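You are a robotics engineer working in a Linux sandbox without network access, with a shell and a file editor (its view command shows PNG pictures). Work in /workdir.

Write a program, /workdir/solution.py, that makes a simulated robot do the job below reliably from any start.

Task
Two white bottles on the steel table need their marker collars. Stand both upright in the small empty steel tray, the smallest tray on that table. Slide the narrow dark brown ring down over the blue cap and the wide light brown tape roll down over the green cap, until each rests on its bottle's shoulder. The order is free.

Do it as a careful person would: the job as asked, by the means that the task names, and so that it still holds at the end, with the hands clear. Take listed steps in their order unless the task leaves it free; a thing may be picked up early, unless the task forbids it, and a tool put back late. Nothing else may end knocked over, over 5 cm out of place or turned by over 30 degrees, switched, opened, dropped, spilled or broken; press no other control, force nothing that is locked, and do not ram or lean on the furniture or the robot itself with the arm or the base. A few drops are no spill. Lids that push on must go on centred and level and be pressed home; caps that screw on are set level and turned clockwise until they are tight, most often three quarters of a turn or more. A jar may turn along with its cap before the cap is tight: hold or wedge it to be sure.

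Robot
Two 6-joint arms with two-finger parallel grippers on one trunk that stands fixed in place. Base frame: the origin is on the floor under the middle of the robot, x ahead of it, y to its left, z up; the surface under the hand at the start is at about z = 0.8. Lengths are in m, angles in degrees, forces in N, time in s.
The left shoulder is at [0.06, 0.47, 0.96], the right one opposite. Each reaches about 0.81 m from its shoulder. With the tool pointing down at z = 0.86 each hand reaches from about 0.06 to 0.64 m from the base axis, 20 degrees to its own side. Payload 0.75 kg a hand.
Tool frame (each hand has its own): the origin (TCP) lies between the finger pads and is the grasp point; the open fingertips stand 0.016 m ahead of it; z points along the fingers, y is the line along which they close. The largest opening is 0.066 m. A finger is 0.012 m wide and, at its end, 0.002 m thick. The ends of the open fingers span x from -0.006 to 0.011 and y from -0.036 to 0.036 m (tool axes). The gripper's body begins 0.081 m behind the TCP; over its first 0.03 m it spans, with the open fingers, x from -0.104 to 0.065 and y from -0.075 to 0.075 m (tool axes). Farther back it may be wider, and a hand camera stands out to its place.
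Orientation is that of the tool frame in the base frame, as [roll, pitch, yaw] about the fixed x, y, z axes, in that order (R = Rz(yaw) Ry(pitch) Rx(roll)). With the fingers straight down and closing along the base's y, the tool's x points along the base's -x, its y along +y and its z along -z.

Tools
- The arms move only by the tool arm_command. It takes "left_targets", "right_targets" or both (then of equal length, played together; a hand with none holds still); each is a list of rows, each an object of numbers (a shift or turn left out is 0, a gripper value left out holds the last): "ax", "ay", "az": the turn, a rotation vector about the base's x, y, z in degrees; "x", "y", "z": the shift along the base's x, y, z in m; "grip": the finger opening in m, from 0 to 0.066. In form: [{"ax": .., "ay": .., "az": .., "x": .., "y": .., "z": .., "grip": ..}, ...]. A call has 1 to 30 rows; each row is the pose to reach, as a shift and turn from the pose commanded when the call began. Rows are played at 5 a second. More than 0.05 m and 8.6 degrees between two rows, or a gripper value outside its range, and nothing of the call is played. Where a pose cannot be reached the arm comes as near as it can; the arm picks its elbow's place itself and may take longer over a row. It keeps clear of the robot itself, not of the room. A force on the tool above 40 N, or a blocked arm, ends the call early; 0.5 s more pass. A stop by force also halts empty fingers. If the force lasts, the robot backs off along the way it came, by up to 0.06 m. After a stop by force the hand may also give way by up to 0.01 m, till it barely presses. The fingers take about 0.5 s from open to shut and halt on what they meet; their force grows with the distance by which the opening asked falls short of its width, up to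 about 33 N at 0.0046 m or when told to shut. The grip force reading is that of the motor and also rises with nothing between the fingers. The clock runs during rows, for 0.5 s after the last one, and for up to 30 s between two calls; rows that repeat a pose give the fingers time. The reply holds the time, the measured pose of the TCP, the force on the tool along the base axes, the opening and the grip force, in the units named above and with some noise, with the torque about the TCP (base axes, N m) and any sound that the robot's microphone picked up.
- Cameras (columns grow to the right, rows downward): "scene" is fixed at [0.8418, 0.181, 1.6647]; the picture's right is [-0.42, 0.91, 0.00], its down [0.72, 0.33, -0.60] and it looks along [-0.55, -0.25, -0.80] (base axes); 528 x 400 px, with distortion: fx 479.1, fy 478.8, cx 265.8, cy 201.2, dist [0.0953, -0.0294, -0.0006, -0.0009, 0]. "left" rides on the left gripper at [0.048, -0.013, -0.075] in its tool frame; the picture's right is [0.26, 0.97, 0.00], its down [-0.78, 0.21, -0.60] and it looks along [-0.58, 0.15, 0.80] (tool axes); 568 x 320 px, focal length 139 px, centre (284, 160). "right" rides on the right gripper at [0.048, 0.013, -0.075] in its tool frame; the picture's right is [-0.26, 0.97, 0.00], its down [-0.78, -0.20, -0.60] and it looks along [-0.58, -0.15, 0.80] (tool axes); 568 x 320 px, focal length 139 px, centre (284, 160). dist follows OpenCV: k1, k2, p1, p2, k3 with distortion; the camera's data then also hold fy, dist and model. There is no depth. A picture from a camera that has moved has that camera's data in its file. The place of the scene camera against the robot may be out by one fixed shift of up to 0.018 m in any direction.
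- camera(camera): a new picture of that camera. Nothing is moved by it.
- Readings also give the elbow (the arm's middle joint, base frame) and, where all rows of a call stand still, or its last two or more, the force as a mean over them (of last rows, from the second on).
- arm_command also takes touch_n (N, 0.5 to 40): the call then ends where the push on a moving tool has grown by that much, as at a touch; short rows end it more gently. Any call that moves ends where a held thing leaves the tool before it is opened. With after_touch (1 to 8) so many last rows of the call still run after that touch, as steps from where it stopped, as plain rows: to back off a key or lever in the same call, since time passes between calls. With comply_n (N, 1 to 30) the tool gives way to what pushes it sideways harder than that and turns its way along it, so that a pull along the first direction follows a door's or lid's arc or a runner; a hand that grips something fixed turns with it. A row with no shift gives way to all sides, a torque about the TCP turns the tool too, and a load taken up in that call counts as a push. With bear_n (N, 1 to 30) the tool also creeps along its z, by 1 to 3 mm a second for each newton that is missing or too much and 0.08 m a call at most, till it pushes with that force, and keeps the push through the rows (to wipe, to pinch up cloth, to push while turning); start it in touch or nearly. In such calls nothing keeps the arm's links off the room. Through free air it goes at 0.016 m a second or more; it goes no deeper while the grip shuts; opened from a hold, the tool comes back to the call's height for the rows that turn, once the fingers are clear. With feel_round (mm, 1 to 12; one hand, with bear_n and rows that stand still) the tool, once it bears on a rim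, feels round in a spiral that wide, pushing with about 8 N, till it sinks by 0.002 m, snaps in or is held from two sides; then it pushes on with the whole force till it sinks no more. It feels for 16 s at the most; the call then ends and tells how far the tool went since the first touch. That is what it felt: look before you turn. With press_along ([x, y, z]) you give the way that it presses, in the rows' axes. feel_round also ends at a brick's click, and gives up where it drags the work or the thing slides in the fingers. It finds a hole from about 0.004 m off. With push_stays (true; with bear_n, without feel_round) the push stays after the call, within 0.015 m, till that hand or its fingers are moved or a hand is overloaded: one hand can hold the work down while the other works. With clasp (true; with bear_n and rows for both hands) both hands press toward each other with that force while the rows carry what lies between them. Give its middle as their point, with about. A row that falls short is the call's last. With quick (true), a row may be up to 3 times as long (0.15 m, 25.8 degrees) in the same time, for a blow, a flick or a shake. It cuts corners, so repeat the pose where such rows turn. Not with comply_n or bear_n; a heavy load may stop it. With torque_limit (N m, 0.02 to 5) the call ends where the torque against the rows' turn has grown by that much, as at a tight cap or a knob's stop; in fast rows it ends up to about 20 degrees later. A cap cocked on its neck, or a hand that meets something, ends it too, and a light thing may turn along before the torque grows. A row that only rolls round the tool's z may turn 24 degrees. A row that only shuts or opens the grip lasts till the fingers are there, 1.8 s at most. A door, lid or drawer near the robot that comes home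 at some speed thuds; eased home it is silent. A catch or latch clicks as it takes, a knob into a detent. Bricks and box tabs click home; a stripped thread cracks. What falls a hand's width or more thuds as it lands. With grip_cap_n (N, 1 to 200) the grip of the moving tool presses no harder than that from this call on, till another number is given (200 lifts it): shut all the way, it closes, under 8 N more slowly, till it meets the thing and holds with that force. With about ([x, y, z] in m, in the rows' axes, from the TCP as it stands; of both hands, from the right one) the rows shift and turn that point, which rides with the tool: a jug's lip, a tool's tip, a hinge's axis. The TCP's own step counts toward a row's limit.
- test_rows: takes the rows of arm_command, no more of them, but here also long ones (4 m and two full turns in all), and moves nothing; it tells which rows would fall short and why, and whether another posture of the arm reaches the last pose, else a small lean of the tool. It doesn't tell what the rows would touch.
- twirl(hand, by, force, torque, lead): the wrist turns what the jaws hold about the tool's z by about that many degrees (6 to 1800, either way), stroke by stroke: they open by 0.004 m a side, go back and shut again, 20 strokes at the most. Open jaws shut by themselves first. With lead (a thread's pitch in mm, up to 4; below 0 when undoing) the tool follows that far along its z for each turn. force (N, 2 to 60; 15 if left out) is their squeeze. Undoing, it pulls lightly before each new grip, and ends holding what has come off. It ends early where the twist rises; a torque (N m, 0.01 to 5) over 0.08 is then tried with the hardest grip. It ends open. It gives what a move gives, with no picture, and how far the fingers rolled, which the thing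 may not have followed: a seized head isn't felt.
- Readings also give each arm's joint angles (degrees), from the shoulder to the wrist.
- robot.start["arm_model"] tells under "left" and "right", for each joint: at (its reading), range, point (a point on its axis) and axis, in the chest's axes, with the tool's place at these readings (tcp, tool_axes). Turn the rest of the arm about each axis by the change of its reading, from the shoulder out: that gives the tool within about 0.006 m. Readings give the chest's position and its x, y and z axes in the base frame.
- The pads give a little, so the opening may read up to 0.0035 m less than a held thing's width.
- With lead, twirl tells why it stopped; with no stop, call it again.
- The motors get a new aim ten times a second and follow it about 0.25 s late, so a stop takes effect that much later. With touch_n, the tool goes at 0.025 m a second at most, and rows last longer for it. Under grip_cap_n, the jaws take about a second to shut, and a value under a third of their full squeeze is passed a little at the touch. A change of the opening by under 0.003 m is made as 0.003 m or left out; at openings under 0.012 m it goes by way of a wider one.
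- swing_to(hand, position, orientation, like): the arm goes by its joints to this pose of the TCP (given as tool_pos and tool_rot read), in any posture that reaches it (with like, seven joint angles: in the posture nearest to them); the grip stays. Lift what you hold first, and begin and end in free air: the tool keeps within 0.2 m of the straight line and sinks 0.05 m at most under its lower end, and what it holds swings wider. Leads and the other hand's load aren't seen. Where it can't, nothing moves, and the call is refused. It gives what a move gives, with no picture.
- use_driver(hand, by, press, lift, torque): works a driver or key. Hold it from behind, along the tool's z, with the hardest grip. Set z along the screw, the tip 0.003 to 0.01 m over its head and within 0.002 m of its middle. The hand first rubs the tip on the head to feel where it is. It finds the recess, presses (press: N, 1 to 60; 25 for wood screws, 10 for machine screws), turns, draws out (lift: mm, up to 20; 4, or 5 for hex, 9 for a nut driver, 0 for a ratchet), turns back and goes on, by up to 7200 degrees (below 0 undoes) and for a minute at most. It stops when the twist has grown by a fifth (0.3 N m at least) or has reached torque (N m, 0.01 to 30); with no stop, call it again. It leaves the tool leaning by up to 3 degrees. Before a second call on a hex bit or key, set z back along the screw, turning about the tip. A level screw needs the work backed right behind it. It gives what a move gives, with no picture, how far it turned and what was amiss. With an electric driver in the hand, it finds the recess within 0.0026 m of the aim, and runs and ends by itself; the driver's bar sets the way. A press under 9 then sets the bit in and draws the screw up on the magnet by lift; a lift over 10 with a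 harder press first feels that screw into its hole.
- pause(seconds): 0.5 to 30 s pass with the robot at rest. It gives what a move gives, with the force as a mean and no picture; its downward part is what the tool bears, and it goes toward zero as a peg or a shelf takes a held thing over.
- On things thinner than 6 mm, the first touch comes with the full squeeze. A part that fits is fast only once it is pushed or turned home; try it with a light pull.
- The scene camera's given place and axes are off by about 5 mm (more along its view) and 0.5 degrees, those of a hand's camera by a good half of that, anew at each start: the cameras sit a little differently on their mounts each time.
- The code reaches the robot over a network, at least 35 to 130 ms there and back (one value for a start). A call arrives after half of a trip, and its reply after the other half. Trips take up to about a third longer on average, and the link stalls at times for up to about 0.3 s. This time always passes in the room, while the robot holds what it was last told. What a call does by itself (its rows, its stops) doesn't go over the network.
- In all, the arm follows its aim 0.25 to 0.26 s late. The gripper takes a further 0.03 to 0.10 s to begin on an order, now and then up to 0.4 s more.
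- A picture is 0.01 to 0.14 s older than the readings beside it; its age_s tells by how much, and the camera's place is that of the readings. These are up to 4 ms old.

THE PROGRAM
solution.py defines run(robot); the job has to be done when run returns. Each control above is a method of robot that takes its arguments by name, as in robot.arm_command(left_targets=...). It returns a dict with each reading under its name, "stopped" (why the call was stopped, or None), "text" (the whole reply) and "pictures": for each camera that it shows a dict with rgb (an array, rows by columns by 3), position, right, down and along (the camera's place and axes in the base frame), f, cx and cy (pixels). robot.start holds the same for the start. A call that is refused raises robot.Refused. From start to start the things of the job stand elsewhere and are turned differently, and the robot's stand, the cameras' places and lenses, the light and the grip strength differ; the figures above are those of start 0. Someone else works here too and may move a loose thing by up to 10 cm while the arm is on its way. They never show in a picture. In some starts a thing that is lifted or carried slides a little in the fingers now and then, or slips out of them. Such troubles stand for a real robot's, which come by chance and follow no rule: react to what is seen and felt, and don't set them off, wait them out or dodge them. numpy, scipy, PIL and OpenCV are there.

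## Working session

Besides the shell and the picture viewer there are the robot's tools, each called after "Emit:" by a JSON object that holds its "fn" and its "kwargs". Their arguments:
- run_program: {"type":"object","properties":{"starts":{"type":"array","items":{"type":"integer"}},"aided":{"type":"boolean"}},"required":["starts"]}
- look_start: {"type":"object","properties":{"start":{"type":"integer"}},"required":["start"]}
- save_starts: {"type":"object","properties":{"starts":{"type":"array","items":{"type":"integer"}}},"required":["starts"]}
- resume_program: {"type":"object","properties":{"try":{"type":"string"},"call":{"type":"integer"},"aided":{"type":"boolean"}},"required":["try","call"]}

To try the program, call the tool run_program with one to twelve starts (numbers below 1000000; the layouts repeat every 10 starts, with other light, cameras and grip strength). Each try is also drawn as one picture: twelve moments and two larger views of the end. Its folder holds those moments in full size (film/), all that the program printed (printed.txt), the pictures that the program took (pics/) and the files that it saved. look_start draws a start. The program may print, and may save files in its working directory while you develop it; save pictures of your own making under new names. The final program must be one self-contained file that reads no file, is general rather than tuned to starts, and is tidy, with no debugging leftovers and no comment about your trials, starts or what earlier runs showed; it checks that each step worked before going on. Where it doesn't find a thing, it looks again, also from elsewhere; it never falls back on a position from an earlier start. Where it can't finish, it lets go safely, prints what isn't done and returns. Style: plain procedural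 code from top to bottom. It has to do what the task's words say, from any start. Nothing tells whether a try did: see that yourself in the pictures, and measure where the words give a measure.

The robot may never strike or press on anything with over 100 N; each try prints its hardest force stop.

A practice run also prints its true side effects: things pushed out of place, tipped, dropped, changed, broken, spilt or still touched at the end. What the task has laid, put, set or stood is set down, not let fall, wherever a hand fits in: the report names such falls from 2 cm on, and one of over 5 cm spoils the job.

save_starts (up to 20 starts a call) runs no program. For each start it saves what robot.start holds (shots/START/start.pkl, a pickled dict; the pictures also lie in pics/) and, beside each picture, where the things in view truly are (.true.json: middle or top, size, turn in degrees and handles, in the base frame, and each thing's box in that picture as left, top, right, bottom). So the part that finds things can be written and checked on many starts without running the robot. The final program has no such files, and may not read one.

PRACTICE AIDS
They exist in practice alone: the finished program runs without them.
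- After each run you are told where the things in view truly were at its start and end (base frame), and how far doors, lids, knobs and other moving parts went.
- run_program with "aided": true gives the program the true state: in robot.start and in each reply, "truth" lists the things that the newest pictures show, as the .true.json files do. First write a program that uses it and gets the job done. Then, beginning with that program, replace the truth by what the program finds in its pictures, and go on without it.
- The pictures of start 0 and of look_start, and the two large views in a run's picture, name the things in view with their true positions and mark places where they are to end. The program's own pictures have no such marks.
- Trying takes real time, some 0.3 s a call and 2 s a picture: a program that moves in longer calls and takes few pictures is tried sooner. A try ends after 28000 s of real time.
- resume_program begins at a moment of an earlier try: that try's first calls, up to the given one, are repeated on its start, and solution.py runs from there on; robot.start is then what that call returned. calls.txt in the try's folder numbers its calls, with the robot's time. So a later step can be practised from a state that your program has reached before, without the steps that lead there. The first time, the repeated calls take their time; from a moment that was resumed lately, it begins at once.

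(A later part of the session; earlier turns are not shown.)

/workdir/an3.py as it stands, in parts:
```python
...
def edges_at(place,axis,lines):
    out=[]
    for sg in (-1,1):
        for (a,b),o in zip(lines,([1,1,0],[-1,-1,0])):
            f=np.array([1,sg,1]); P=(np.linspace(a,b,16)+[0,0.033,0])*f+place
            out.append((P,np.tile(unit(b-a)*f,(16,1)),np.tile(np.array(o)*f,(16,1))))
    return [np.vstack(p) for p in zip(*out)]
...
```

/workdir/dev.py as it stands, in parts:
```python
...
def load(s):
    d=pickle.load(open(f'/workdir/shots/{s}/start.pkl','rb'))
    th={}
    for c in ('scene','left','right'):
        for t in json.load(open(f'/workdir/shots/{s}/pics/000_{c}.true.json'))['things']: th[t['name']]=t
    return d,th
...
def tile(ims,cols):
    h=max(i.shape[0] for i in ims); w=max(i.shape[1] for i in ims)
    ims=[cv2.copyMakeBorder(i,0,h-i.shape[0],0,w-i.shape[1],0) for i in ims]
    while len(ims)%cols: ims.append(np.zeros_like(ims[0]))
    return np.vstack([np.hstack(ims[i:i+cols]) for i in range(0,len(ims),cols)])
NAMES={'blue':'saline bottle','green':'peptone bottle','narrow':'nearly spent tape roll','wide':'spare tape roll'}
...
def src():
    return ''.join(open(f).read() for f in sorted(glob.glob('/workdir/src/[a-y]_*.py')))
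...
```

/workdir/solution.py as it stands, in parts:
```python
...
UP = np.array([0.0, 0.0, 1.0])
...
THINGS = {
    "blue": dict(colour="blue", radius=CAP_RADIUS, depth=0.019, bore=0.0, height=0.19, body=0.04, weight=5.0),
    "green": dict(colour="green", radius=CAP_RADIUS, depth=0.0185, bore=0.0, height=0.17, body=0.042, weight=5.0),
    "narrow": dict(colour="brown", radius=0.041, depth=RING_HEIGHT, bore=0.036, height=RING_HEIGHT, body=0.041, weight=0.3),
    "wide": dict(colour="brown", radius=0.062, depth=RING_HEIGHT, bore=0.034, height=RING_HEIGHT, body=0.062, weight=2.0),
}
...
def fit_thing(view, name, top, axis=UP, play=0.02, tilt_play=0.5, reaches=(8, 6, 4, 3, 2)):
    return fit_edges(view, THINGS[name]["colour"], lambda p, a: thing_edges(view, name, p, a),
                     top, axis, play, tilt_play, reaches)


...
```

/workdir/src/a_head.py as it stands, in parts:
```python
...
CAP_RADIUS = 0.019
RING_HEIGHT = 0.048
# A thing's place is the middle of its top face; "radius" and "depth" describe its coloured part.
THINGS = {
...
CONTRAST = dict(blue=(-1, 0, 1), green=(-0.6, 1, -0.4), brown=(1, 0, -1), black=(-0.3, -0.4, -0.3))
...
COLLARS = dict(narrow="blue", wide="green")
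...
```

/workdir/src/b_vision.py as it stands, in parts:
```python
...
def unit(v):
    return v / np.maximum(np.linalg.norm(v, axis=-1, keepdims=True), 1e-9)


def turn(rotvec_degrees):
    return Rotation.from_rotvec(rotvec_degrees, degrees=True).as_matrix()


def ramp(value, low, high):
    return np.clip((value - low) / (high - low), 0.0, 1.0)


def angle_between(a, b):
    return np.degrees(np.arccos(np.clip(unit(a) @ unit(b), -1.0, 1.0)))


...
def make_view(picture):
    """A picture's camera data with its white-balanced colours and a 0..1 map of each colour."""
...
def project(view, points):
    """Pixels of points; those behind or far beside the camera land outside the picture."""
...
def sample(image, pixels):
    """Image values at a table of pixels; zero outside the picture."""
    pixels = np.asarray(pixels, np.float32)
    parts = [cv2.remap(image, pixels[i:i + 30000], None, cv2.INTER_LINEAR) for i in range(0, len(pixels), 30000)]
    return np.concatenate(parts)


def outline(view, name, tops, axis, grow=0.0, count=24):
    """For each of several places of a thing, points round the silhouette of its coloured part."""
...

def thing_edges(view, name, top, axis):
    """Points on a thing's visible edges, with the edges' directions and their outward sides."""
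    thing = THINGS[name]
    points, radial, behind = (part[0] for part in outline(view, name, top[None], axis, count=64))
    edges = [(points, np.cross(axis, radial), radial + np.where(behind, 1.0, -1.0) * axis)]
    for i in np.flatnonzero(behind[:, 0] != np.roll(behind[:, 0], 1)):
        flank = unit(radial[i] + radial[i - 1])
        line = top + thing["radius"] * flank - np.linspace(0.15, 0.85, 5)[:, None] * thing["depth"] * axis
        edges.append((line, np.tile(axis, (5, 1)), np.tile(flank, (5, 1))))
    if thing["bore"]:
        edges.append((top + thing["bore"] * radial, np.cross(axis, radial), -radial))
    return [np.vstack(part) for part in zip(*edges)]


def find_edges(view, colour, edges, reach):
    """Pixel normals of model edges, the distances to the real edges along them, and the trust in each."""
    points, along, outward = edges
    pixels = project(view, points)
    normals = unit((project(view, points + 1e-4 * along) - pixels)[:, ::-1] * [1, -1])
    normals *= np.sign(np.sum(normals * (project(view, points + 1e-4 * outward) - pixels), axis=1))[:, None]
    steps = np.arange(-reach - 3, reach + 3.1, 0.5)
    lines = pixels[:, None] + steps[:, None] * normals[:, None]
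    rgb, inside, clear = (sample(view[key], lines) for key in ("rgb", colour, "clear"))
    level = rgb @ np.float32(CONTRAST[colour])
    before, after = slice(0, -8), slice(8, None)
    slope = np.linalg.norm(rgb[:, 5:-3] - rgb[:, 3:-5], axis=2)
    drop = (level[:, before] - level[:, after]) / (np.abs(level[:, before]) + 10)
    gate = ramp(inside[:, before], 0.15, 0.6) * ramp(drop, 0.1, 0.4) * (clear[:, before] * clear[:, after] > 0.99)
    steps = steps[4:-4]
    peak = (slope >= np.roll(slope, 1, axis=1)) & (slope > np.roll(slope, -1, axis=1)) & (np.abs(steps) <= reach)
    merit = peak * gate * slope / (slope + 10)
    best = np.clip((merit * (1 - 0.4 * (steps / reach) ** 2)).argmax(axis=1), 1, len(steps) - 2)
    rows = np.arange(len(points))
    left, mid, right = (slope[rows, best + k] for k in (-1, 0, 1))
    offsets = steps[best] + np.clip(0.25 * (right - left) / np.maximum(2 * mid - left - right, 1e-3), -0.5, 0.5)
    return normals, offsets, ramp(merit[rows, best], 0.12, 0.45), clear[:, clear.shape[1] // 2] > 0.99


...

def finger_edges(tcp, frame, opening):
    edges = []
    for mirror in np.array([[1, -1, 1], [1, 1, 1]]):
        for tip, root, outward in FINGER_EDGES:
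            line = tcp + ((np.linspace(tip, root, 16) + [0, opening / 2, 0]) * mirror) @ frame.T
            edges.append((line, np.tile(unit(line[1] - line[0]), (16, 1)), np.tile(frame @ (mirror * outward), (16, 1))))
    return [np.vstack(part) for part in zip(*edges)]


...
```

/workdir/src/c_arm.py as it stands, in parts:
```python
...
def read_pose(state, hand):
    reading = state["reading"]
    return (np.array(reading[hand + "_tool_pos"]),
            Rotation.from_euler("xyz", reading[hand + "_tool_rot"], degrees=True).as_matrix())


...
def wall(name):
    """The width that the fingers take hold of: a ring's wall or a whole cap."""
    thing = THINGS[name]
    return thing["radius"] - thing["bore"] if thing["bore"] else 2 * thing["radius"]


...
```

View /workdir/v/z.png

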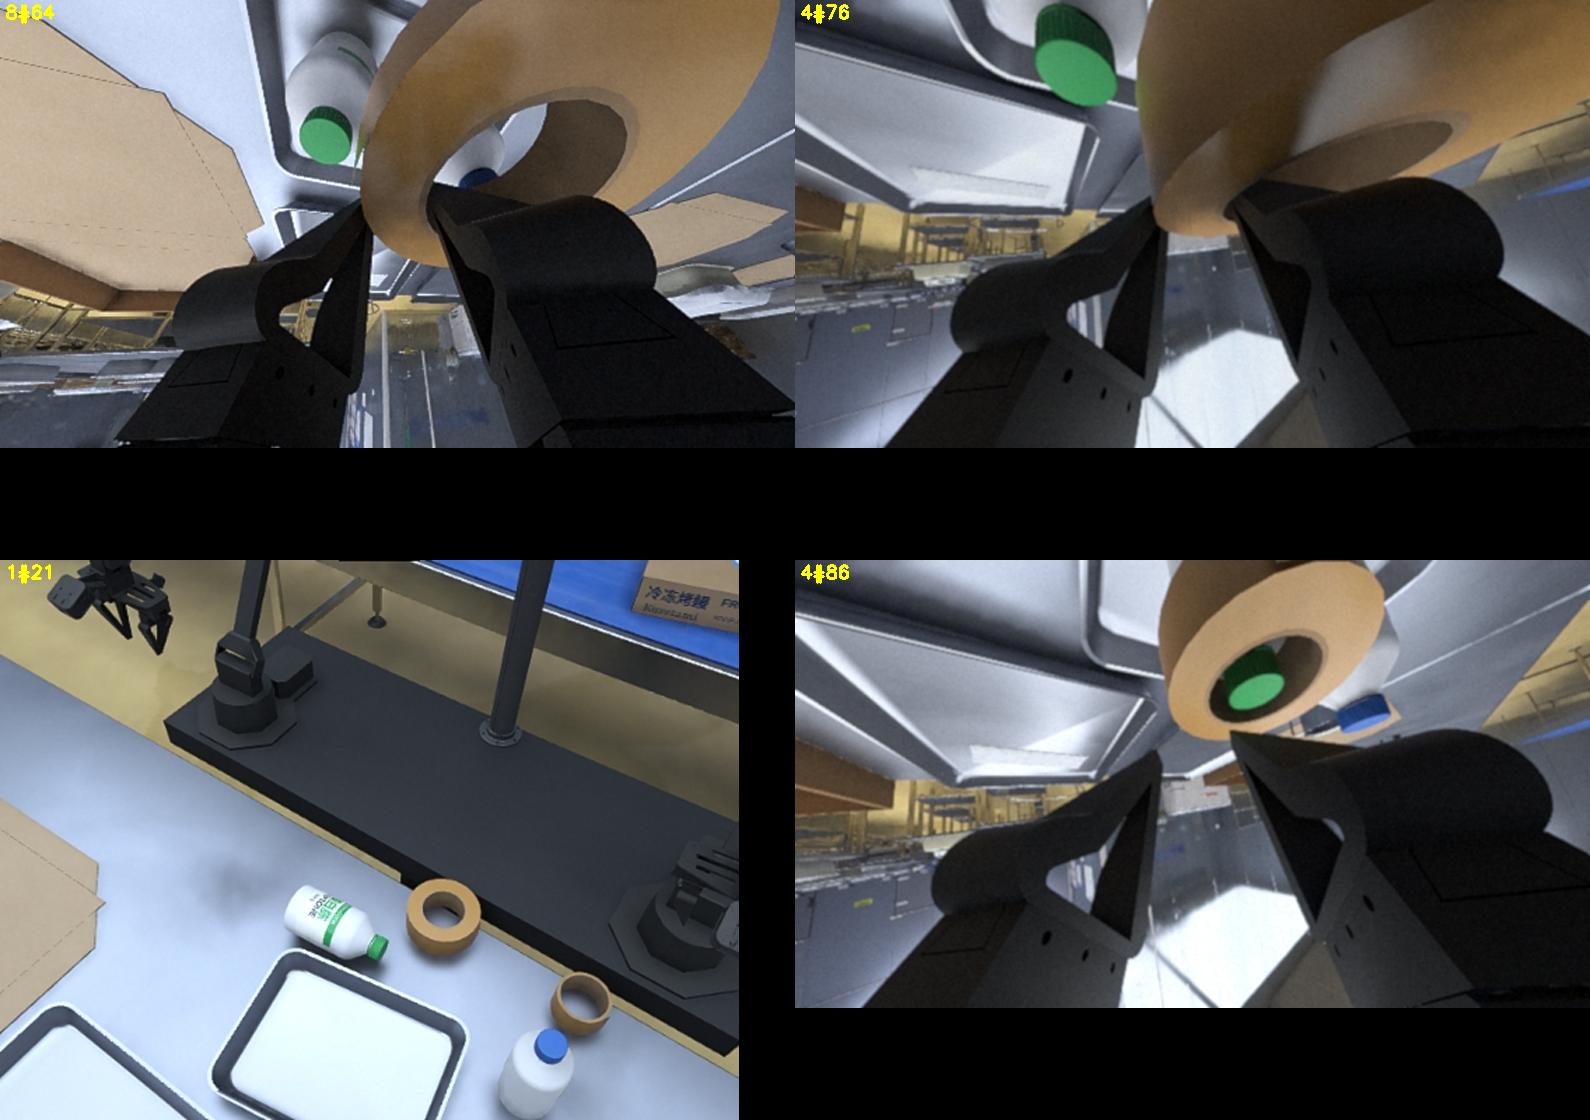

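```bash
cd /workdir && cat > replay.py <<'E'
import sys,io,contextlib
from dev import *
TN={v:k for k,v in NAMES.items()}; TN['steel freezing tray']='tray'
class End(BaseException): pass
class Fake:
    class Refused(Exception): pass
    def __init__(s,L): s.L=L; s.i=0; s.start=L[0][2]; s.th={}; s.tr(s.start)
    def tr(s,r):
        for t in r.get('truth') or []:
            if t['name'] in TN: s.th[TN[t['name']]]=t
    def __getattr__(s,k):
        def f(**kw):
            s.i+=1
            if s.i>=len(s.L) or s.L[s.i][0]!=k or s.L[s.i][1].get('camera')!=kw.get('camera'): raise End()
            s.tr(s.L[s.i][2]); return s.L[s.i][2]
        return f
def collect(run):
    """replays a run with its own program; returns the fit_thing calls"""
    L=pickle.load(open(run+'/log.pkl','rb')); G={}; exec(open(run+'/solution.py').read().split('import pickle as _pk')[0],G); f=Fake(L); out=[]
    o=G['fit_thing']
    def ft(view,name,top,*a,**k):
        t=f.th.get(name); who=sys._getframe(1).f_code.co_name
        if t: out.append(dict(run=run,i=f.i,who=who,cam=view['camera'],pos=view['position'].copy(),axes=view['axes'].copy(),clear=np.packbits(view['clear']>0),name=name,top=top.copy(),a=a,k=k,centre=np.array(t['centre']),tilt=t.get('tilt')))
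        return o(view,name,top,*a,**k)
    G['fit_thing']=ft
    with contextlib.redirect_stdout(io.StringIO()):
        try: G['run'](f)
        except End: pass
    return out
def cases(runs,G):
    for run in runs:
        c=run+'/cases.pkl'
        if not os.path.exists(c): pickle.dump(collect(run),open(c,'wb'))
        L=pickle.load(open(run+'/log.pkl','rb')); last=None
        for x in pickle.load(open(c,'rb')):
            if x['i']!=last: v=G['make_view'](L[x['i']][2]['pictures'][x['cam']]); last=x['i']
            v.update(position=x['pos'],axes=x['axes'],camera=x['cam'],clear=np.unpackbits(x['clear'])[:v['light'].size].reshape(v['light'].shape).astype(np.float32))
            yield x,v
E
cat > t_fit.py <<'E'
from replay import *
exec(src()); np.set_printoptions(precision=3)
R={}
for x,v in cases(sorted(sum([glob.glob('runs/'+a) for a in sys.argv[1:]],[])),globals()):
    n=x['name']; t=x['centre']+UP*THINGS[n]['height']/2
    if x['cam']=='scene' or np.linalg.norm(t-x['top'])>0.03 or x['tilt']>10: continue
    q,a,sh=fit_thing(v,n,x['top'],*x['a'],**x['k']); d=np.linalg.norm(t-v['position']); ra=np.linalg.norm(q-v['position'])/d
    R.setdefault((n,x['who'],'far' if d>0.25 else 'near'),[]).append([ra,sh])
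    if d<0.25 and (abs(ra-1)>0.09 or sh<0.42): print(x['run'],x['i'],x['who'],n,'%.3f %.2f'%(ra,sh),q-t)
for k in sorted(R): r=np.array(R[k]); print(k,len(r),'ratio %.3f +- %.3f'%(np.median(r[:,0]),r[:,0].std()),'share',np.percentile(r[:,1],[0,10,50]))
E
ls -ld runs/010_start0; touch runs/010_start0/x && rm runs/010_start0/x; time python3 t_fit.py '009*' '010*'
```

```text
drwxr-xr-x 4 agent agent 4096 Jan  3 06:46 runs/010_start0
runs/009_start4 74 look_at_held wide 1.019 0.41 [-0.006 -0.001  0.001]
runs/009_start4 76 look_at_held wide 0.991 0.35 [-0.008  0.002  0.001]
runs/009_start4 79 look_at_held wide 0.974 0.38 [-0.007  0.     0.001]
runs/010_start10 38 look_at_held blue 0.953 0.41 [-0.006 -0.002 -0.001]
runs/010_start12 38 look_at_held blue 0.974 0.31 [-0.002  0.002  0.001]
runs/010_start12 84 look_at_held wide 1.033 0.32 [ 0.006 -0.     0.   ]
runs/010_start12 86 look_at_held wide 1.018 0.22 [ 0.004 -0.001  0.001]
runs/010_start12 89 look_at_held wide 1.026 0.28 [ 0.006 -0.002  0.   ]
runs/010_start12 125 look_at_held narrow 1.012 0.26 [-0.001  0.002  0.001]
runs/010_start12 128 look_at_held narrow 1.015 0.36 [0.001 0.001 0.   ]
runs/010_start12 130 look_at_held narrow 1.027 0.36 [0.001 0.002 0.   ]
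runs/010_start12 132 look_at_held narrow 1.009 0.39 [-0.     0.001  0.001]
runs/010_start2 38 look_at_held blue 0.998 0.37 [-0.     0.    -0.001]
runs/010_start2 84 look_at_held wide 1.011 0.32 [ 0.007 -0.003 -0.001]
runs/010_start2 86 look_at_held wide 1.016 0.30 [ 0.003 -0.001 -0.001]
runs/010_start2 89 look_at_held wide 1.007 0.30 [ 0.004 -0.003 -0.001]
runs/010_start2 91 look_at_held wide 1.017 0.33 [ 0.004 -0.002 -0.001]
runs/010_start2 125 look_at_held narrow 0.996 0.41 [ 0.002 -0.001  0.001]
runs/010_start3 78 look_at_held wide 0.997 0.29 [-0.003 -0.002 -0.   ]
runs/010_start3 80 look_at_held wide 0.926 0.30 [-0.006 -0.005  0.   ]
runs/010_start3 83 look_at_held wide 0.962 0.33 [-0.007 -0.001 -0.001]
runs/010_start5 118 look_at_held narrow 0.928 0.32 [-0.004  0.005 -0.   ]
runs/010_start5 121 look_at_held narrow 0.935 0.36 [-0.003  0.005 -0.   ]
runs/010_start5 123 look_at_held narrow 0.933 0.35 [-0.004  0.005 -0.   ]
runs/010_start6 89 look_at_held narrow 0.961 0.32 [0.003 0.002 0.001]
runs/010_start6 91 look_at_held narrow 0.994 0.29 [0.001 0.001 0.002]
runs/010_start6 94 look_at_held narrow 1.068 0.22 [ 0.001 -0.005 -0.004]
runs/010_start6 96 look_at_held narrow 1.008 0.38 [ 0.001 -0.     0.   ]
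runs/010_start6 98 look_at_held narrow 1.045 0.22 [ 0.001 -0.003 -0.004]
runs/010_start7 40 look_at_held blue 0.997 0.42 [ 0.001  0.001 -0.002]
runs/010_start8 64 spot green 1.251 0.64 [ 0.025 -0.011 -0.034]
runs/010_start9 91 look_at_held narrow 1.010 0.33 [-0.    -0.003  0.003]
('blue', 'look_at_held', 'near') 42 ratio 0.968 +- 0.025 share [0.312 0.505 0.786]
('blue', 'spot', 'far') 11 ratio 0.990 +- 0.011 share [0.595 0.676 0.865]
('blue', 'spot', 'near') 70 ratio 0.991 +- 0.023 share [0.486 0.807 0.973]
('green', 'look_at_held', 'near') 37 ratio 0.967 +- 0.028 share [0.844 0.93  0.953]
('green', 'spot', 'far') 4 ratio 1.010 +- 0.005 share [1. 1. 1.]
('green', 'spot', 'near') 66 ratio 0.987 +- 0.036 share [0.635 0.946 1.   ]
('narrow', 'look_at_held', 'near') 55 ratio 0.990 +- 0.034 share [0.217 0.325 0.522]
('narrow', 'spot', 'far') 75 ratio 1.007 +- 0.066 share [0.101 0.5   0.703]
('narrow', 'spot', 'near') 48 ratio 1.003 +- 0.017 share [0.478 0.712 0.86 ]
('wide', 'look_at_held', 'near') 57 ratio 0.986 +- 0.026 share [0.217 0.313 0.507]
('wide', 'spot', 'far') 52 ratio 0.997 +- 0.009 share [0.825 0.855 0.92 ]
('wide', 'spot', 'near') 49 ratio 0.993 +- 0.019 share [0.5   0.58  0.718]
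real	2m8.301s
user	2m5.740s
sys	0m3.578s
```

```bash
cd /workdir && python3 - <<'E'
s=open('src/b_vision.py').read()
s=s.replace('''    merit = peak * gate * slope / (slope + 10)
''','''    merit = peak * gate * slope / (slope + 10)
    if colour in COLLARS.values():
        merit *= 1 - 0.8 * sample(view[colour], lines[:, after] + normals[:, None])
''')
open('src/b_vision.py','w').write(s)
E
export OMP_NUM_THREADS=1 OPENBLAS_NUM_THREADS=1; time python3 t_fit.py '009*' '010*' | grep -E 'blue|green'
```

```text
runs/010_start10 38 look_at_held blue 0.951 0.39 [-0.006 -0.002 -0.001]
runs/010_start12 38 look_at_held blue 0.970 0.34 [-0.002  0.002  0.001]
runs/010_start2 38 look_at_held blue 0.996 0.37 [-0.     0.    -0.001]
runs/010_start7 40 look_at_held blue 1.006 0.41 [ 0.001  0.001 -0.002]
('blue', 'look_at_held', 'near') 42 ratio 0.968 +- 0.025 share [0.341 0.514 0.764]
('blue', 'spot', 'far') 11 ratio 0.990 +- 0.012 share [0.595 0.676 0.892]
('blue', 'spot', 'near') 70 ratio 0.990 +- 0.023 share [0.486 0.818 0.973]
('green', 'look_at_held', 'near') 37 ratio 0.968 +- 0.028 share [0.886 0.909 0.953]
('green', 'spot', 'far') 4 ratio 1.010 +- 0.005 share [1. 1. 1.]
('green', 'spot', 'near') 66 ratio 0.987 +- 0.016 share [0.892 0.959 1.   ]
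real	0m31.485s
user	0m31.233s
sys	0m0.227s
```

```bash
cd /workdir && cat > t_show.py <<'E'
from replay import *
exec(src()); np.set_printoptions(precision=3)
ims=[]
for a in sys.argv[1:]:
    run,i=a.split(':')
    for x,v in cases(['runs/'+run],globals()):
        if x['i']!=int(i): continue
        n=x['name']; q,ax,sh=fit_thing(v,n,x['top'],*x['a'],**x['k'])
        e=thing_edges(v,n,q,ax); N,off,tr,vis=find_edges(v,THINGS[n]['colour'],e,2); P=project(v,e[0])
        lo=np.clip(P.min(0)-15,0,[567,319]).astype(int); hi=np.clip(P.max(0)+15,0,[567,319]).astype(int); k=min(520/(hi-lo)[0],360/(hi-lo)[1])
        im=cv2.resize(np.clip(255*(v['rgb'][lo[1]:hi[1],lo[0]:hi[0],::-1].clip(0)/255)**0.7,0,255).astype(np.uint8),None,fx=k,fy=k)
        for p,o,t,w in zip(P,off,tr,vis): cv2.circle(im,tuple(((p-lo+.5)*k).astype(int)),2,(255,0,255) if not w else (0,255,0) if t>0.3 and abs(o)<1.2 else (0,255,255) if t>0.3 else (0,0,255),-1)
        cv2.putText(im,a[9:]+' %.2f'%sh,(5,18),0,0.6,(0,255,255),2); ims.append(im); break
cv2.imwrite('v/z.png',tile(ims,3))
E
export OMP_NUM_THREADS=1 OPENBLAS_NUM_THREADS=1; python3 t_show.py 010_start12:38 010_start10:38 010_start12:86 010_start6:94 010_start5:121 010_start3:80
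```

```text
(no output)
```

View /workdir/v/z.png

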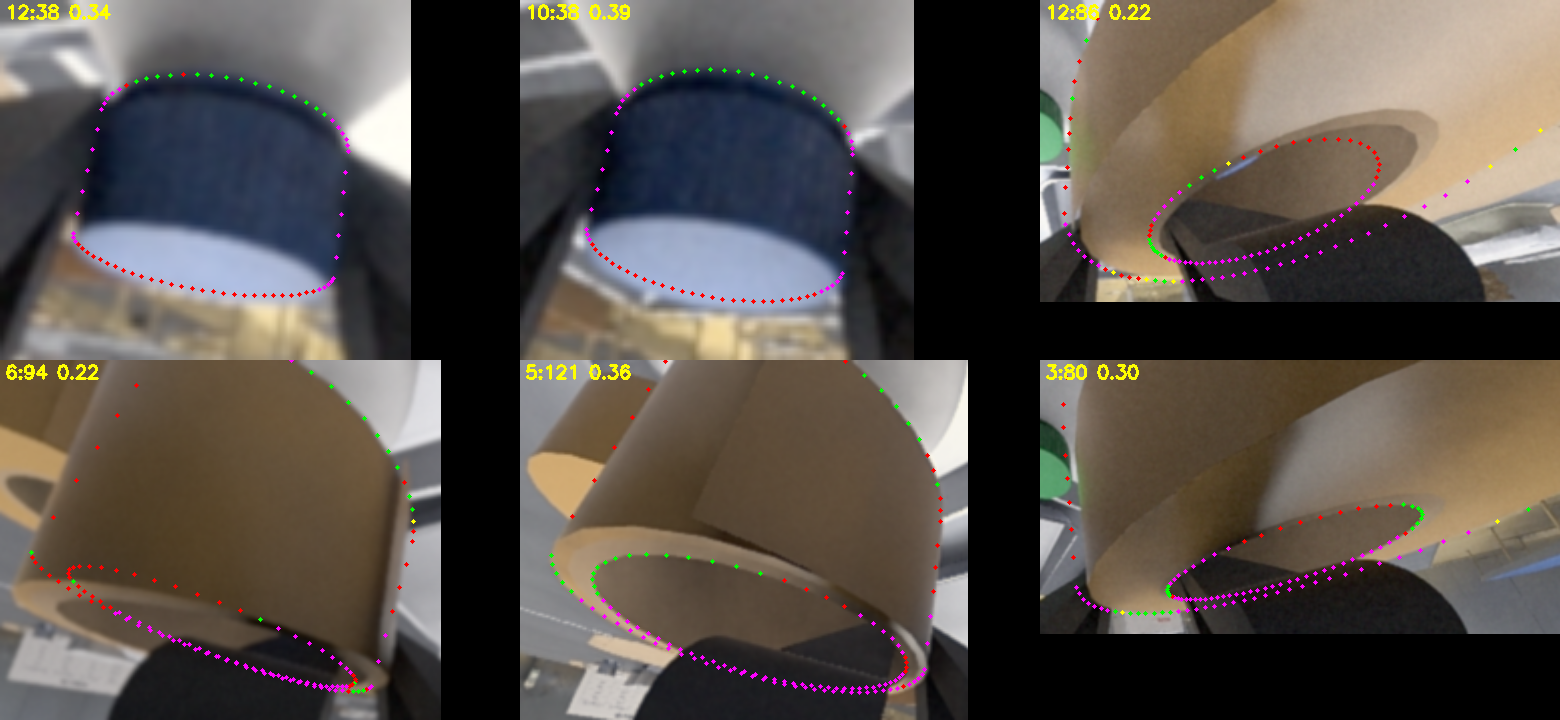

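```bash
cd /workdir && cat > t_slide.py <<'E'
from replay import *
exec(src())
for run in sorted(sum([glob.glob('runs/'+a) for a in sys.argv[1:]],[])):
    L=pickle.load(open(run+'/log.pkl','rb')); line=run[5:]; cur=None
    for i,(k,kw,r) in enumerate(L):
        if k!='arm_command': continue
        h='left' if 'left_targets' in kw else 'right'; p=np.array(r[h+'_tool_pos'])
        if r[h+'_grasp_force']<20 or r[h+'_grip_width']<0.001: cur=None; continue
        for t in r.get('truth') or []:
            n=TN.get(t['name'])
            if n in THINGS and abs(r[h+'_grip_width']-wall(n))<0.005:
                top=np.array(t['centre'])+UP*THINGS[n]['height']/2
                if np.linalg.norm(top-p)<0.07:
                    if cur!=n: line+=' | '+n[0]; cur=n; z0=top[2]-p[2]
                    line+=' %.0f/%d'%((top[2]-p[2]-z0)*1000,t['tilt'])
    print(line)
E
python3 t_slide.py '009*' '010*'
```

```text
009_start4 | g 0/1 -1/0 1/3 0/1 1/0 | b 0/0 -1/1 -2/1 -1/0 -1/2 | w 0/0 -3/6 -14/6 -11/6 -11/6 -11/6 -11/6 | n 0/4 -3/3 2/2 2/3 2/3 2/3 2/3
010_start0 | g 0/0 1/1 -1/1 -0/1 0/1 | b 0/0 0/1 -0/1 0/0 -1/1 | w 0/0 -1/1 1/1 0/1 1/1 1/1 0/2 | n 0/1 -1/1 -3/0 -2/1 -2/1 -2/1 -3/2
010_start1 | g 0/0 1/1
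010_start10 | g 0/0 -0/1 -1/1 -0/0 0/1 | b 0/0 -1/1 -1/0 -1/0 0/1 | w 0/0 0/1 1/1 1/1 1/1 1/1 2/1 | n 0/1 -2/1 -3/0 -3/0 -3/1 -2/1 -2/1
010_start11 | g 0/0 0/1 1/1 0/0 0/0 0/1 | b 0/0 0/1 -1/1 0/0 -1/1 | w 0/0 -2/6 7/4 6/7 6/6 5/6 6/6 | n 0/4 -0/4 3/4 3/4 3/4 3/4 4/5
010_start12 | g 0/0 -0/1 -1/1 -0/0 -1/1 | b 0/0 -0/1 0/2 0/0 0/1 | b 0/0 1/1 4/3 4/0 4/0 | w 0/0 0/1 2/0 3/1 2/0 2/1 3/1 | n 0/2 2/3 5/2 6/3 5/3 5/3 5/2
010_start2 | g 0/0 1/1 -0/2 0/1 0/0 | b 0/0 -0/1 0/2 0/0 0/1 | b 0/0 1/1 1/1 1/0 1/0 | w 0/0 0/1 3/0 2/1 3/0 3/0 4/3 | n 0/6 1/6 3/4 4/5 4/6 4/6 3/6
010_start3 | g 0/0 | g 0/0 0/1 -1/1 -2/0 -1/0 | b 0/0 -1/1 -3/2 -4/1 -3/1 | w 0/0 -1/1 -0/1 1/1 0/2 0/1 1/2 | n 0/3 -7/8 -11/6 -9/7 -10/7 -9/7 -8/7
010_start5 | g 0/1 0/1 -0/1 0/0 1/0 | b 0/0 | b 0/0 -0/1 -10/1 -10/0 -10/1 | w 0/0 -0/1 6/1 4/4 4/4 4/4 5/4 | n 0/1 -3/4 -0/4 -1/4 -1/4 -1/4 -0/5
010_start6 | g 0/1 1/1 1/0 0/0 0/1 | b 0/0 1/1 3/0 3/1 3/1 | w 0/0 -1/1 1/1 1/0 1/0 0/0 1/0 | n 0/1 1/2 7/1 7/3 7/2 7/3 9/6
010_start7 | g 0/0 -0/1 | g 0/0 -0/1 | b 0/1 | w 0/1 | w 0/1 0/0 | n 0/1 1/1 2/1 | n 0/1 0/2
010_start8 | g 0/1 -0/1 -1/0 -1/1 -0/2 | b 0/0 0/1 2/2 2/1 2/1 | w 0/0 -1/1 -2/1
010_start9 | g 0/1 0/0 -3/3 -3/1 -3/1 | b 0/0 0/1 -1/1 -1/0 -1/1 | w 0/0 -4/3 -1/1 -2/3 -2/1 -2/2 -1/2 | n 0/1 2/6 -0/5 1/6 1/6 1/6 1/7
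```

```bash
cd /workdir && python3 - <<'E'
s=open('src/b_vision.py').read()
a=s.index('def thing_edges'); b=s.index('def finger_edges')
s=s[:a]+'''def flanks(view, tops, axes, radius, depths):
    """For each of several places of a cylinder, points along both its flanks and their outward sides."""
    side = np.cross(tops - view["position"] + 1e-6, axes)
    sine = np.minimum(radius / np.linalg.norm(side, axis=-1, keepdims=True), 1.0)
    side, toward = unit(side) * np.sqrt(1 - sine ** 2), np.cross(unit(side), axes) * sine
    outward = np.stack([toward + side, toward - side], axis=-2)[..., None, :]
    points = tops[..., None, None, :] + radius * outward - depths[:, None] * axes[..., None, None, :]
    return points, np.broadcast_to(outward, points.shape)


def body_flanks(view, name, tops, axes):
    thing = THINGS[name]
    return flanks(view, tops, axes, thing["body"], np.linspace(BOTTLE_SHOULDER, thing["height"] - 0.012, 12))


def thing_edges(view, name, top, axis, plain=False):
    """Points on a thing's visible edges, with their directions and outward sides; plain edges part no colours."""
    thing = THINGS[name]
    points, radial, behind = (part[0] for part in outline(view, name, top[None], axis, count=64))
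    round_it, front = np.cross(axis, radial), ~behind[:, 0]
    edges = [(points, round_it, radial + np.where(behind, 1.0, -1.0) * axis)]
    straight = [flanks(view, top, axis, thing["radius"], np.linspace(0.15, 0.85, 6) * thing["depth"])]
    if thing["bore"]:
        edges.append((top + thing["bore"] * radial, round_it, -radial))
    elif plain:
        straight.append(body_flanks(view, name, top, axis))
    if plain:
        edges.append((top + thing["radius"] * radial[front], round_it[front], radial[front] - axis))
    for line, outward in straight:
        edges.append((line.reshape(-1, 3), np.tile(axis, (line.size // 3, 1)), outward.reshape(-1, 3)))
    return [np.vstack(part) for part in zip(*edges)]


def find_edges(view, colour, edges, reach, plain=False):
    """Pixel normals of model edges, the distances to the real edges along them, and the trust in each."""
    points, along, outward = edges
    pixels = project(view, points)
    normals = unit((project(view, points + 1e-4 * along) - pixels)[:, ::-1] * [1, -1])
    normals *= np.sign(np.sum(normals * (project(view, points + 1e-4 * outward) - pixels), axis=1))[:, None]
    steps = np.arange(-reach - 3, reach + 3.1, 0.5)
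    lines = pixels[:, None] + steps[:, None] * normals[:, None]
    rgb, inside, clear = (sample(view[key], lines) for key in ("rgb", colour, "clear"))
    level = rgb @ np.float32(CONTRAST[colour])
    before, after = slice(0, -8), slice(8, None)
    slope = np.linalg.norm(rgb[:, 5:-3] - rgb[:, 3:-5], axis=2)
    drop = (level[:, before] - level[:, after]) / (np.abs(level[:, before]) + 10)
    gate = ramp(inside[:, before], 0.15, 0.6) * ramp(drop, 0.1, 0.4)
    if colour in COLLARS.values():
        gate *= 1 - 0.8 * sample(view[colour], lines[:, after] + normals[:, None])
    gate = np.maximum(gate, 0.7 * plain) * (clear[:, before] * clear[:, after] > 0.99)
    steps = steps[4:-4]
    peak = (slope >= np.roll(slope, 1, axis=1)) & (slope > np.roll(slope, -1, axis=1)) & (np.abs(steps) <= reach)
    merit = peak * gate * slope / (slope + 10)
    best = np.clip((merit * (1 - 0.4 * (steps / reach) ** 2)).argmax(axis=1), 1, len(steps) - 2)
    rows = np.arange(len(points))
    left, mid, right = (slope[rows, best + k] for k in (-1, 0, 1))
    offsets = steps[best] + np.clip(0.25 * (right - left) / np.maximum(2 * mid - left - right, 1e-3), -0.5, 0.5)
    return normals, offsets, ramp(merit[rows, best], 0.12, 0.45), clear[:, clear.shape[1] // 2] > 0.99


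def fit_edges(view, colour, edges_at, place, axis, play, tilt_play, reaches, plain=False):
    """Shift and tilt a model onto the picture's edges: its place, axis and share of edges found."""
    start, tilted = place, np.zeros(3)
    prior = np.diag(1 / np.r_[np.broadcast_to(play, 3), np.full(3, np.radians(tilt_play))] ** 2)
    for reach in reaches:
        edges = edges_at(place, axis)
        normals, offsets, trust, visible = find_edges(view, colour, edges, reach, plain)
        points = edges[0]
        motions = [np.tile(e, (len(points), 1)) for e in np.eye(3)] + [np.cross(e, points - place) for e in np.eye(3)]
        pixels = project(view, points)
        slopes = np.stack([np.sum(normals * (project(view, points + 1e-5 * m) - pixels), axis=1) / 1e-5
                           for m in motions], axis=1)
        step = np.zeros(6)
        for spread in np.linspace(reach, max(0.5, reach / 5), 5):
            weights = trust / (1 + ((offsets - slopes @ step) / spread) ** 2) ** 2 / max(1.0, reach / 3) ** 2
            step = np.linalg.solve((slopes.T * weights) @ slopes + prior,
                                   (slopes.T * weights) @ offsets - prior @ np.r_[place - start, tilted])
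        place, tilted, axis = place + step[:3], tilted + step[3:], turn(np.degrees(step[3:])) @ axis
    agreeing = (trust > 0.3) & (np.abs(offsets - slopes @ step) < 1.2)
    return place, axis, agreeing.sum() / max(visible.sum(), 0.5 * len(points))


def fit_thing(view, name, top, axis=UP, play=0.02, tilt_play=0.5, reaches=(8, 6, 4, 3, 2), plain=False):
    return fit_edges(view, THINGS[name]["colour"], lambda p, a: thing_edges(view, name, p, a, plain),
                     top, axis, play, tilt_play, reaches, plain)


'''+s[b:]
open('src/b_vision.py','w').write(s)
s=open('src/a_head.py').read()
s=s.replace('RING_HEIGHT = 0.048\n','BOTTLE_SHOULDER = 0.068\nRING_HEIGHT = 0.048\n')
open('src/a_head.py','w').write(s)
E
cat > t_held.py <<'E'
from replay import *
exec(src()); np.set_printoptions(precision=2)
if not os.path.exists('held.pkl'):
    C=[]
    for x,v in cases(sorted(glob.glob('runs/009*')+glob.glob('runs/010*')),globals()):
        if x['who']!='look_at_held': continue
        if not C or C[-1]['run']!=x['run']: L=pickle.load(open(x['run']+'/log.pkl','rb'))
        j=max(j for j in range(x['i']) if L[j][0]=='arm_command'); p,R=read_pose(dict(reading=L[j][2]),x['cam']); pic=L[x['i']][2]['pictures'][x['cam']]
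        j0=min(j for j in range(len(L)) if L[j][1].get('camera')==x['cam']); j1=max(j for j in range(j0) if L[j][0]=='arm_command'); p0,R0=read_pose(dict(reading=L[j1][2]),x['cam'])
        c=R0.T@(p0-fit_edges(make_view(L[j0][2]['pictures'][x['cam']]),'black',lambda t,a:finger_edges(t,R0,0.066),p0,UP,0.005,0.001,(14,10,7,5,3,2))[0])
        A=unit(np.array([pic['right'],pic['down'],pic['along']]))@R; P=(np.array(pic['position'])-p)@R+c
        F=np.linalg.solve(x['axes'],A); tcp=x['pos']-F@P
        C.append(dict(x,pic=pic,A=A,P=P,F=F,tcp=tcp))
    pickle.dump(C,open('held.pkl','wb'))
C=pickle.load(open('held.pkl','rb')); G={}; ims=[]; rng=np.random.default_rng(0)
def held(v,n,o,a):
    return eval(sys.argv[1])
show=['12:38','10:38','12:86','6:94','5:121','3:80','0:15','4:15','2:125']
for x in C:
    v=make_view(x['pic']); v.update(position=x['P'],axes=x['A'],clear=np.unpackbits(x['clear'])[:v['light'].size].reshape(v['light'].shape).astype(np.float32)); n=x['name']; F=x['F']
    key=(x['run'][14:],n,x['cam']); g=G.setdefault(key,dict(o=F.T@(x['top']-x['tcp']),a=F.T@x['a'][0],r=[]))
    k=float(sys.argv[2]); o=g['o']+rng.normal(size=3)*[k,0,k]/1000; a=turn([0,rng.normal()*k*2,0])@g['a']
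    q,ax,sh=held(v,n,o,a); g['r'].append(np.r_[q*1000,np.degrees(np.arctan2(ax[0],-ax[2])),np.degrees(ax[1]),sh,angle_between(F@ax,UP)-x['tilt']])
    if '%s:%d'%(key[0],x['i']) in show:
        e=thing_edges(v,n,q,ax,True); N,off,tr,vis=find_edges(v,THINGS[n]['colour'],e,2,True); P=project(v,e[0])
        lo=np.clip(P.min(0)-15,0,[567,319]).astype(int); hi=np.clip(P.max(0)+15,0,[567,319]).astype(int); k=min(480/(hi-lo)[0],300/(hi-lo)[1])
        im=cv2.resize(np.clip(255*(v['rgb'][lo[1]:hi[1],lo[0]:hi[0],::-1].clip(0)/255)**0.7,0,255).astype(np.uint8),None,fx=k,fy=k)
        for p,o,t,w in zip(P,off,tr,vis): cv2.circle(im,tuple(((p-lo+.5)*k).astype(int)),2,(255,0,255) if not w else (0,255,0) if t>0.3 and abs(o)<1.2 else (0,255,255) if t>0.3 else (0,0,255),-1)
        cv2.putText(im,'%s:%d %.2f'%(key[0],x['i'],sh),(5,18),0,0.6,(0,255,255),2); ims.append(im)
for n in THINGS:
    gs=[np.array(g['r']) for k,g in G.items() if k[1]==n and len(g['r'])>1]; d=np.vstack([r-np.median(r,0) for r in gs]); r=np.vstack(gs)
    dn=np.array([np.median(g['r'],0)[:3]-g['o']*1000 for k,g in G.items() if k[1]==n])
    print(n,'sd',d.std(0)[:5],'max',np.abs(d).max(0)[:5],'share',np.percentile(r[:,5],[0,10,50]),'tilt err %.1f+-%.1f'%(r[:,6].mean(),r[:,6].std()),'vs nominal',dn.mean(0),dn.std(0))
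cv2.imwrite('v/z.png',tile(ims,3))
E
export OMP_NUM_THREADS=1 OPENBLAS_NUM_THREADS=1
python3 t_held.py 'fit_thing(v,n,o,a,0.008,8,(14,12,10,8,6,4,3,2))' 0;  python3 t_held.py 'fit_thing(v,n,o,a,[.008,.002,.008],8,(20,16,12,10,8,6,4,3),True)' 4; python3 t_held.py 'fit_thing(v,n,o,a,[.008,.002,.008],8,(20,16,12,10,8,6,4,3),True)' 0
```

```text
blue sd [0.52 0.27 0.96 1.16 0.77] max [1.91 0.94 2.75 3.12 3.13] share [0.36 0.55 0.77] tilt err 1.6+-1.3 vs nominal [ 0.2  -0.04 -1.67] [1.2  0.96 0.84]
green sd [0.26 0.24 0.42 0.56 0.74] max [0.76 0.81 1.35 2.02 2.61] share [0.86 0.91 0.95] tilt err 1.9+-1.3 vs nominal [ 0.54  1.94 -1.64] [1.49 0.78 1.  ]
narrow sd [0.33 0.58 0.88 0.62 1.38] max [0.98 3.26 4.64 2.38 8.31] share [0.23 0.33 0.53] tilt err 0.2+-1.1 vs nominal [ 2.76  1.04 -4.27] [2.09 1.73 2.31]
wide sd [0.81 1.25 0.89 0.78 0.73] max [3.02 4.83 2.85 3.59 2.4 ] share [0.26 0.3  0.5 ] tilt err 0.8+-1.0 vs nominal [ 4.77  1.13 -3.32] [1.57 1.92 1.33]
blue sd [5.91 1.65 4.93 5.96 1.69] max [26.12  5.74 21.28 27.2   5.55] share [0.47 0.66 0.74] tilt err 3.4+-6.3 vs nominal [ 0.22  0.1  -2.16] [1.68 1.1  1.46]
green sd [1.31 1.07 1.89 1.18 1.22] max [ 6.68  5.2  10.24  4.34  5.65] share [0.53 0.65 0.76] tilt err 0.9+-1.8 vs nominal [-1.14  1.36 -1.05] [2.28 0.64 2.03]
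narrow sd [1.71 1.34 5.89 6.45 2.86] max [ 7.82  4.79 31.71 26.32 11.22] share [0.26 0.41 0.73] tilt err 2.9+-6.5 vs nominal [ 2.56  0.98 -1.01] [2.18 1.52 5.73]
wide sd [3.21 1.04 3.27 4.91 1.85] max [13.21  3.4  11.06 26.06  6.15] share [0.16 0.21 0.48] tilt err 2.1+-4.2 vs nominal [ 3.84  1.29 -2.87] [1.77 1.15 2.42]
blue sd [0.92 1.45 1.11 2.01 0.7 ] max [ 3.24  5.82  3.69 11.34  2.76] share [0.68 0.7  0.76] tilt err 1.4+-3.0 vs nominal [ 0.23  0.01 -2.17] [1.53 0.89 1.22]
green sd [0.6  0.47 0.65 0.77 0.24] max [1.65 2.09 2.16 2.47 0.83] share [0.54 0.68 0.78] tilt err 0.5+-0.7 vs nominal [-1.24  1.27 -0.87] [2.22 0.65 1.83]
narrow sd [0.4  0.95 2.44 1.81 1.57] max [ 1.75  4.22 12.72  8.45  5.32] share [0.4  0.53 0.81] tilt err 1.9+-4.9 vs nominal [ 2.9   1.05 -0.49] [2.28 1.54 7.48]
wide sd [1.53 0.55 1.34 1.2  0.53] max [7.94 1.95 6.7  5.12 2.51] share [0.22 0.28 0.51] tilt err 0.5+-1.2 vs nominal [ 4.59  1.46 -3.41] [1.3  1.19 1.96]
```

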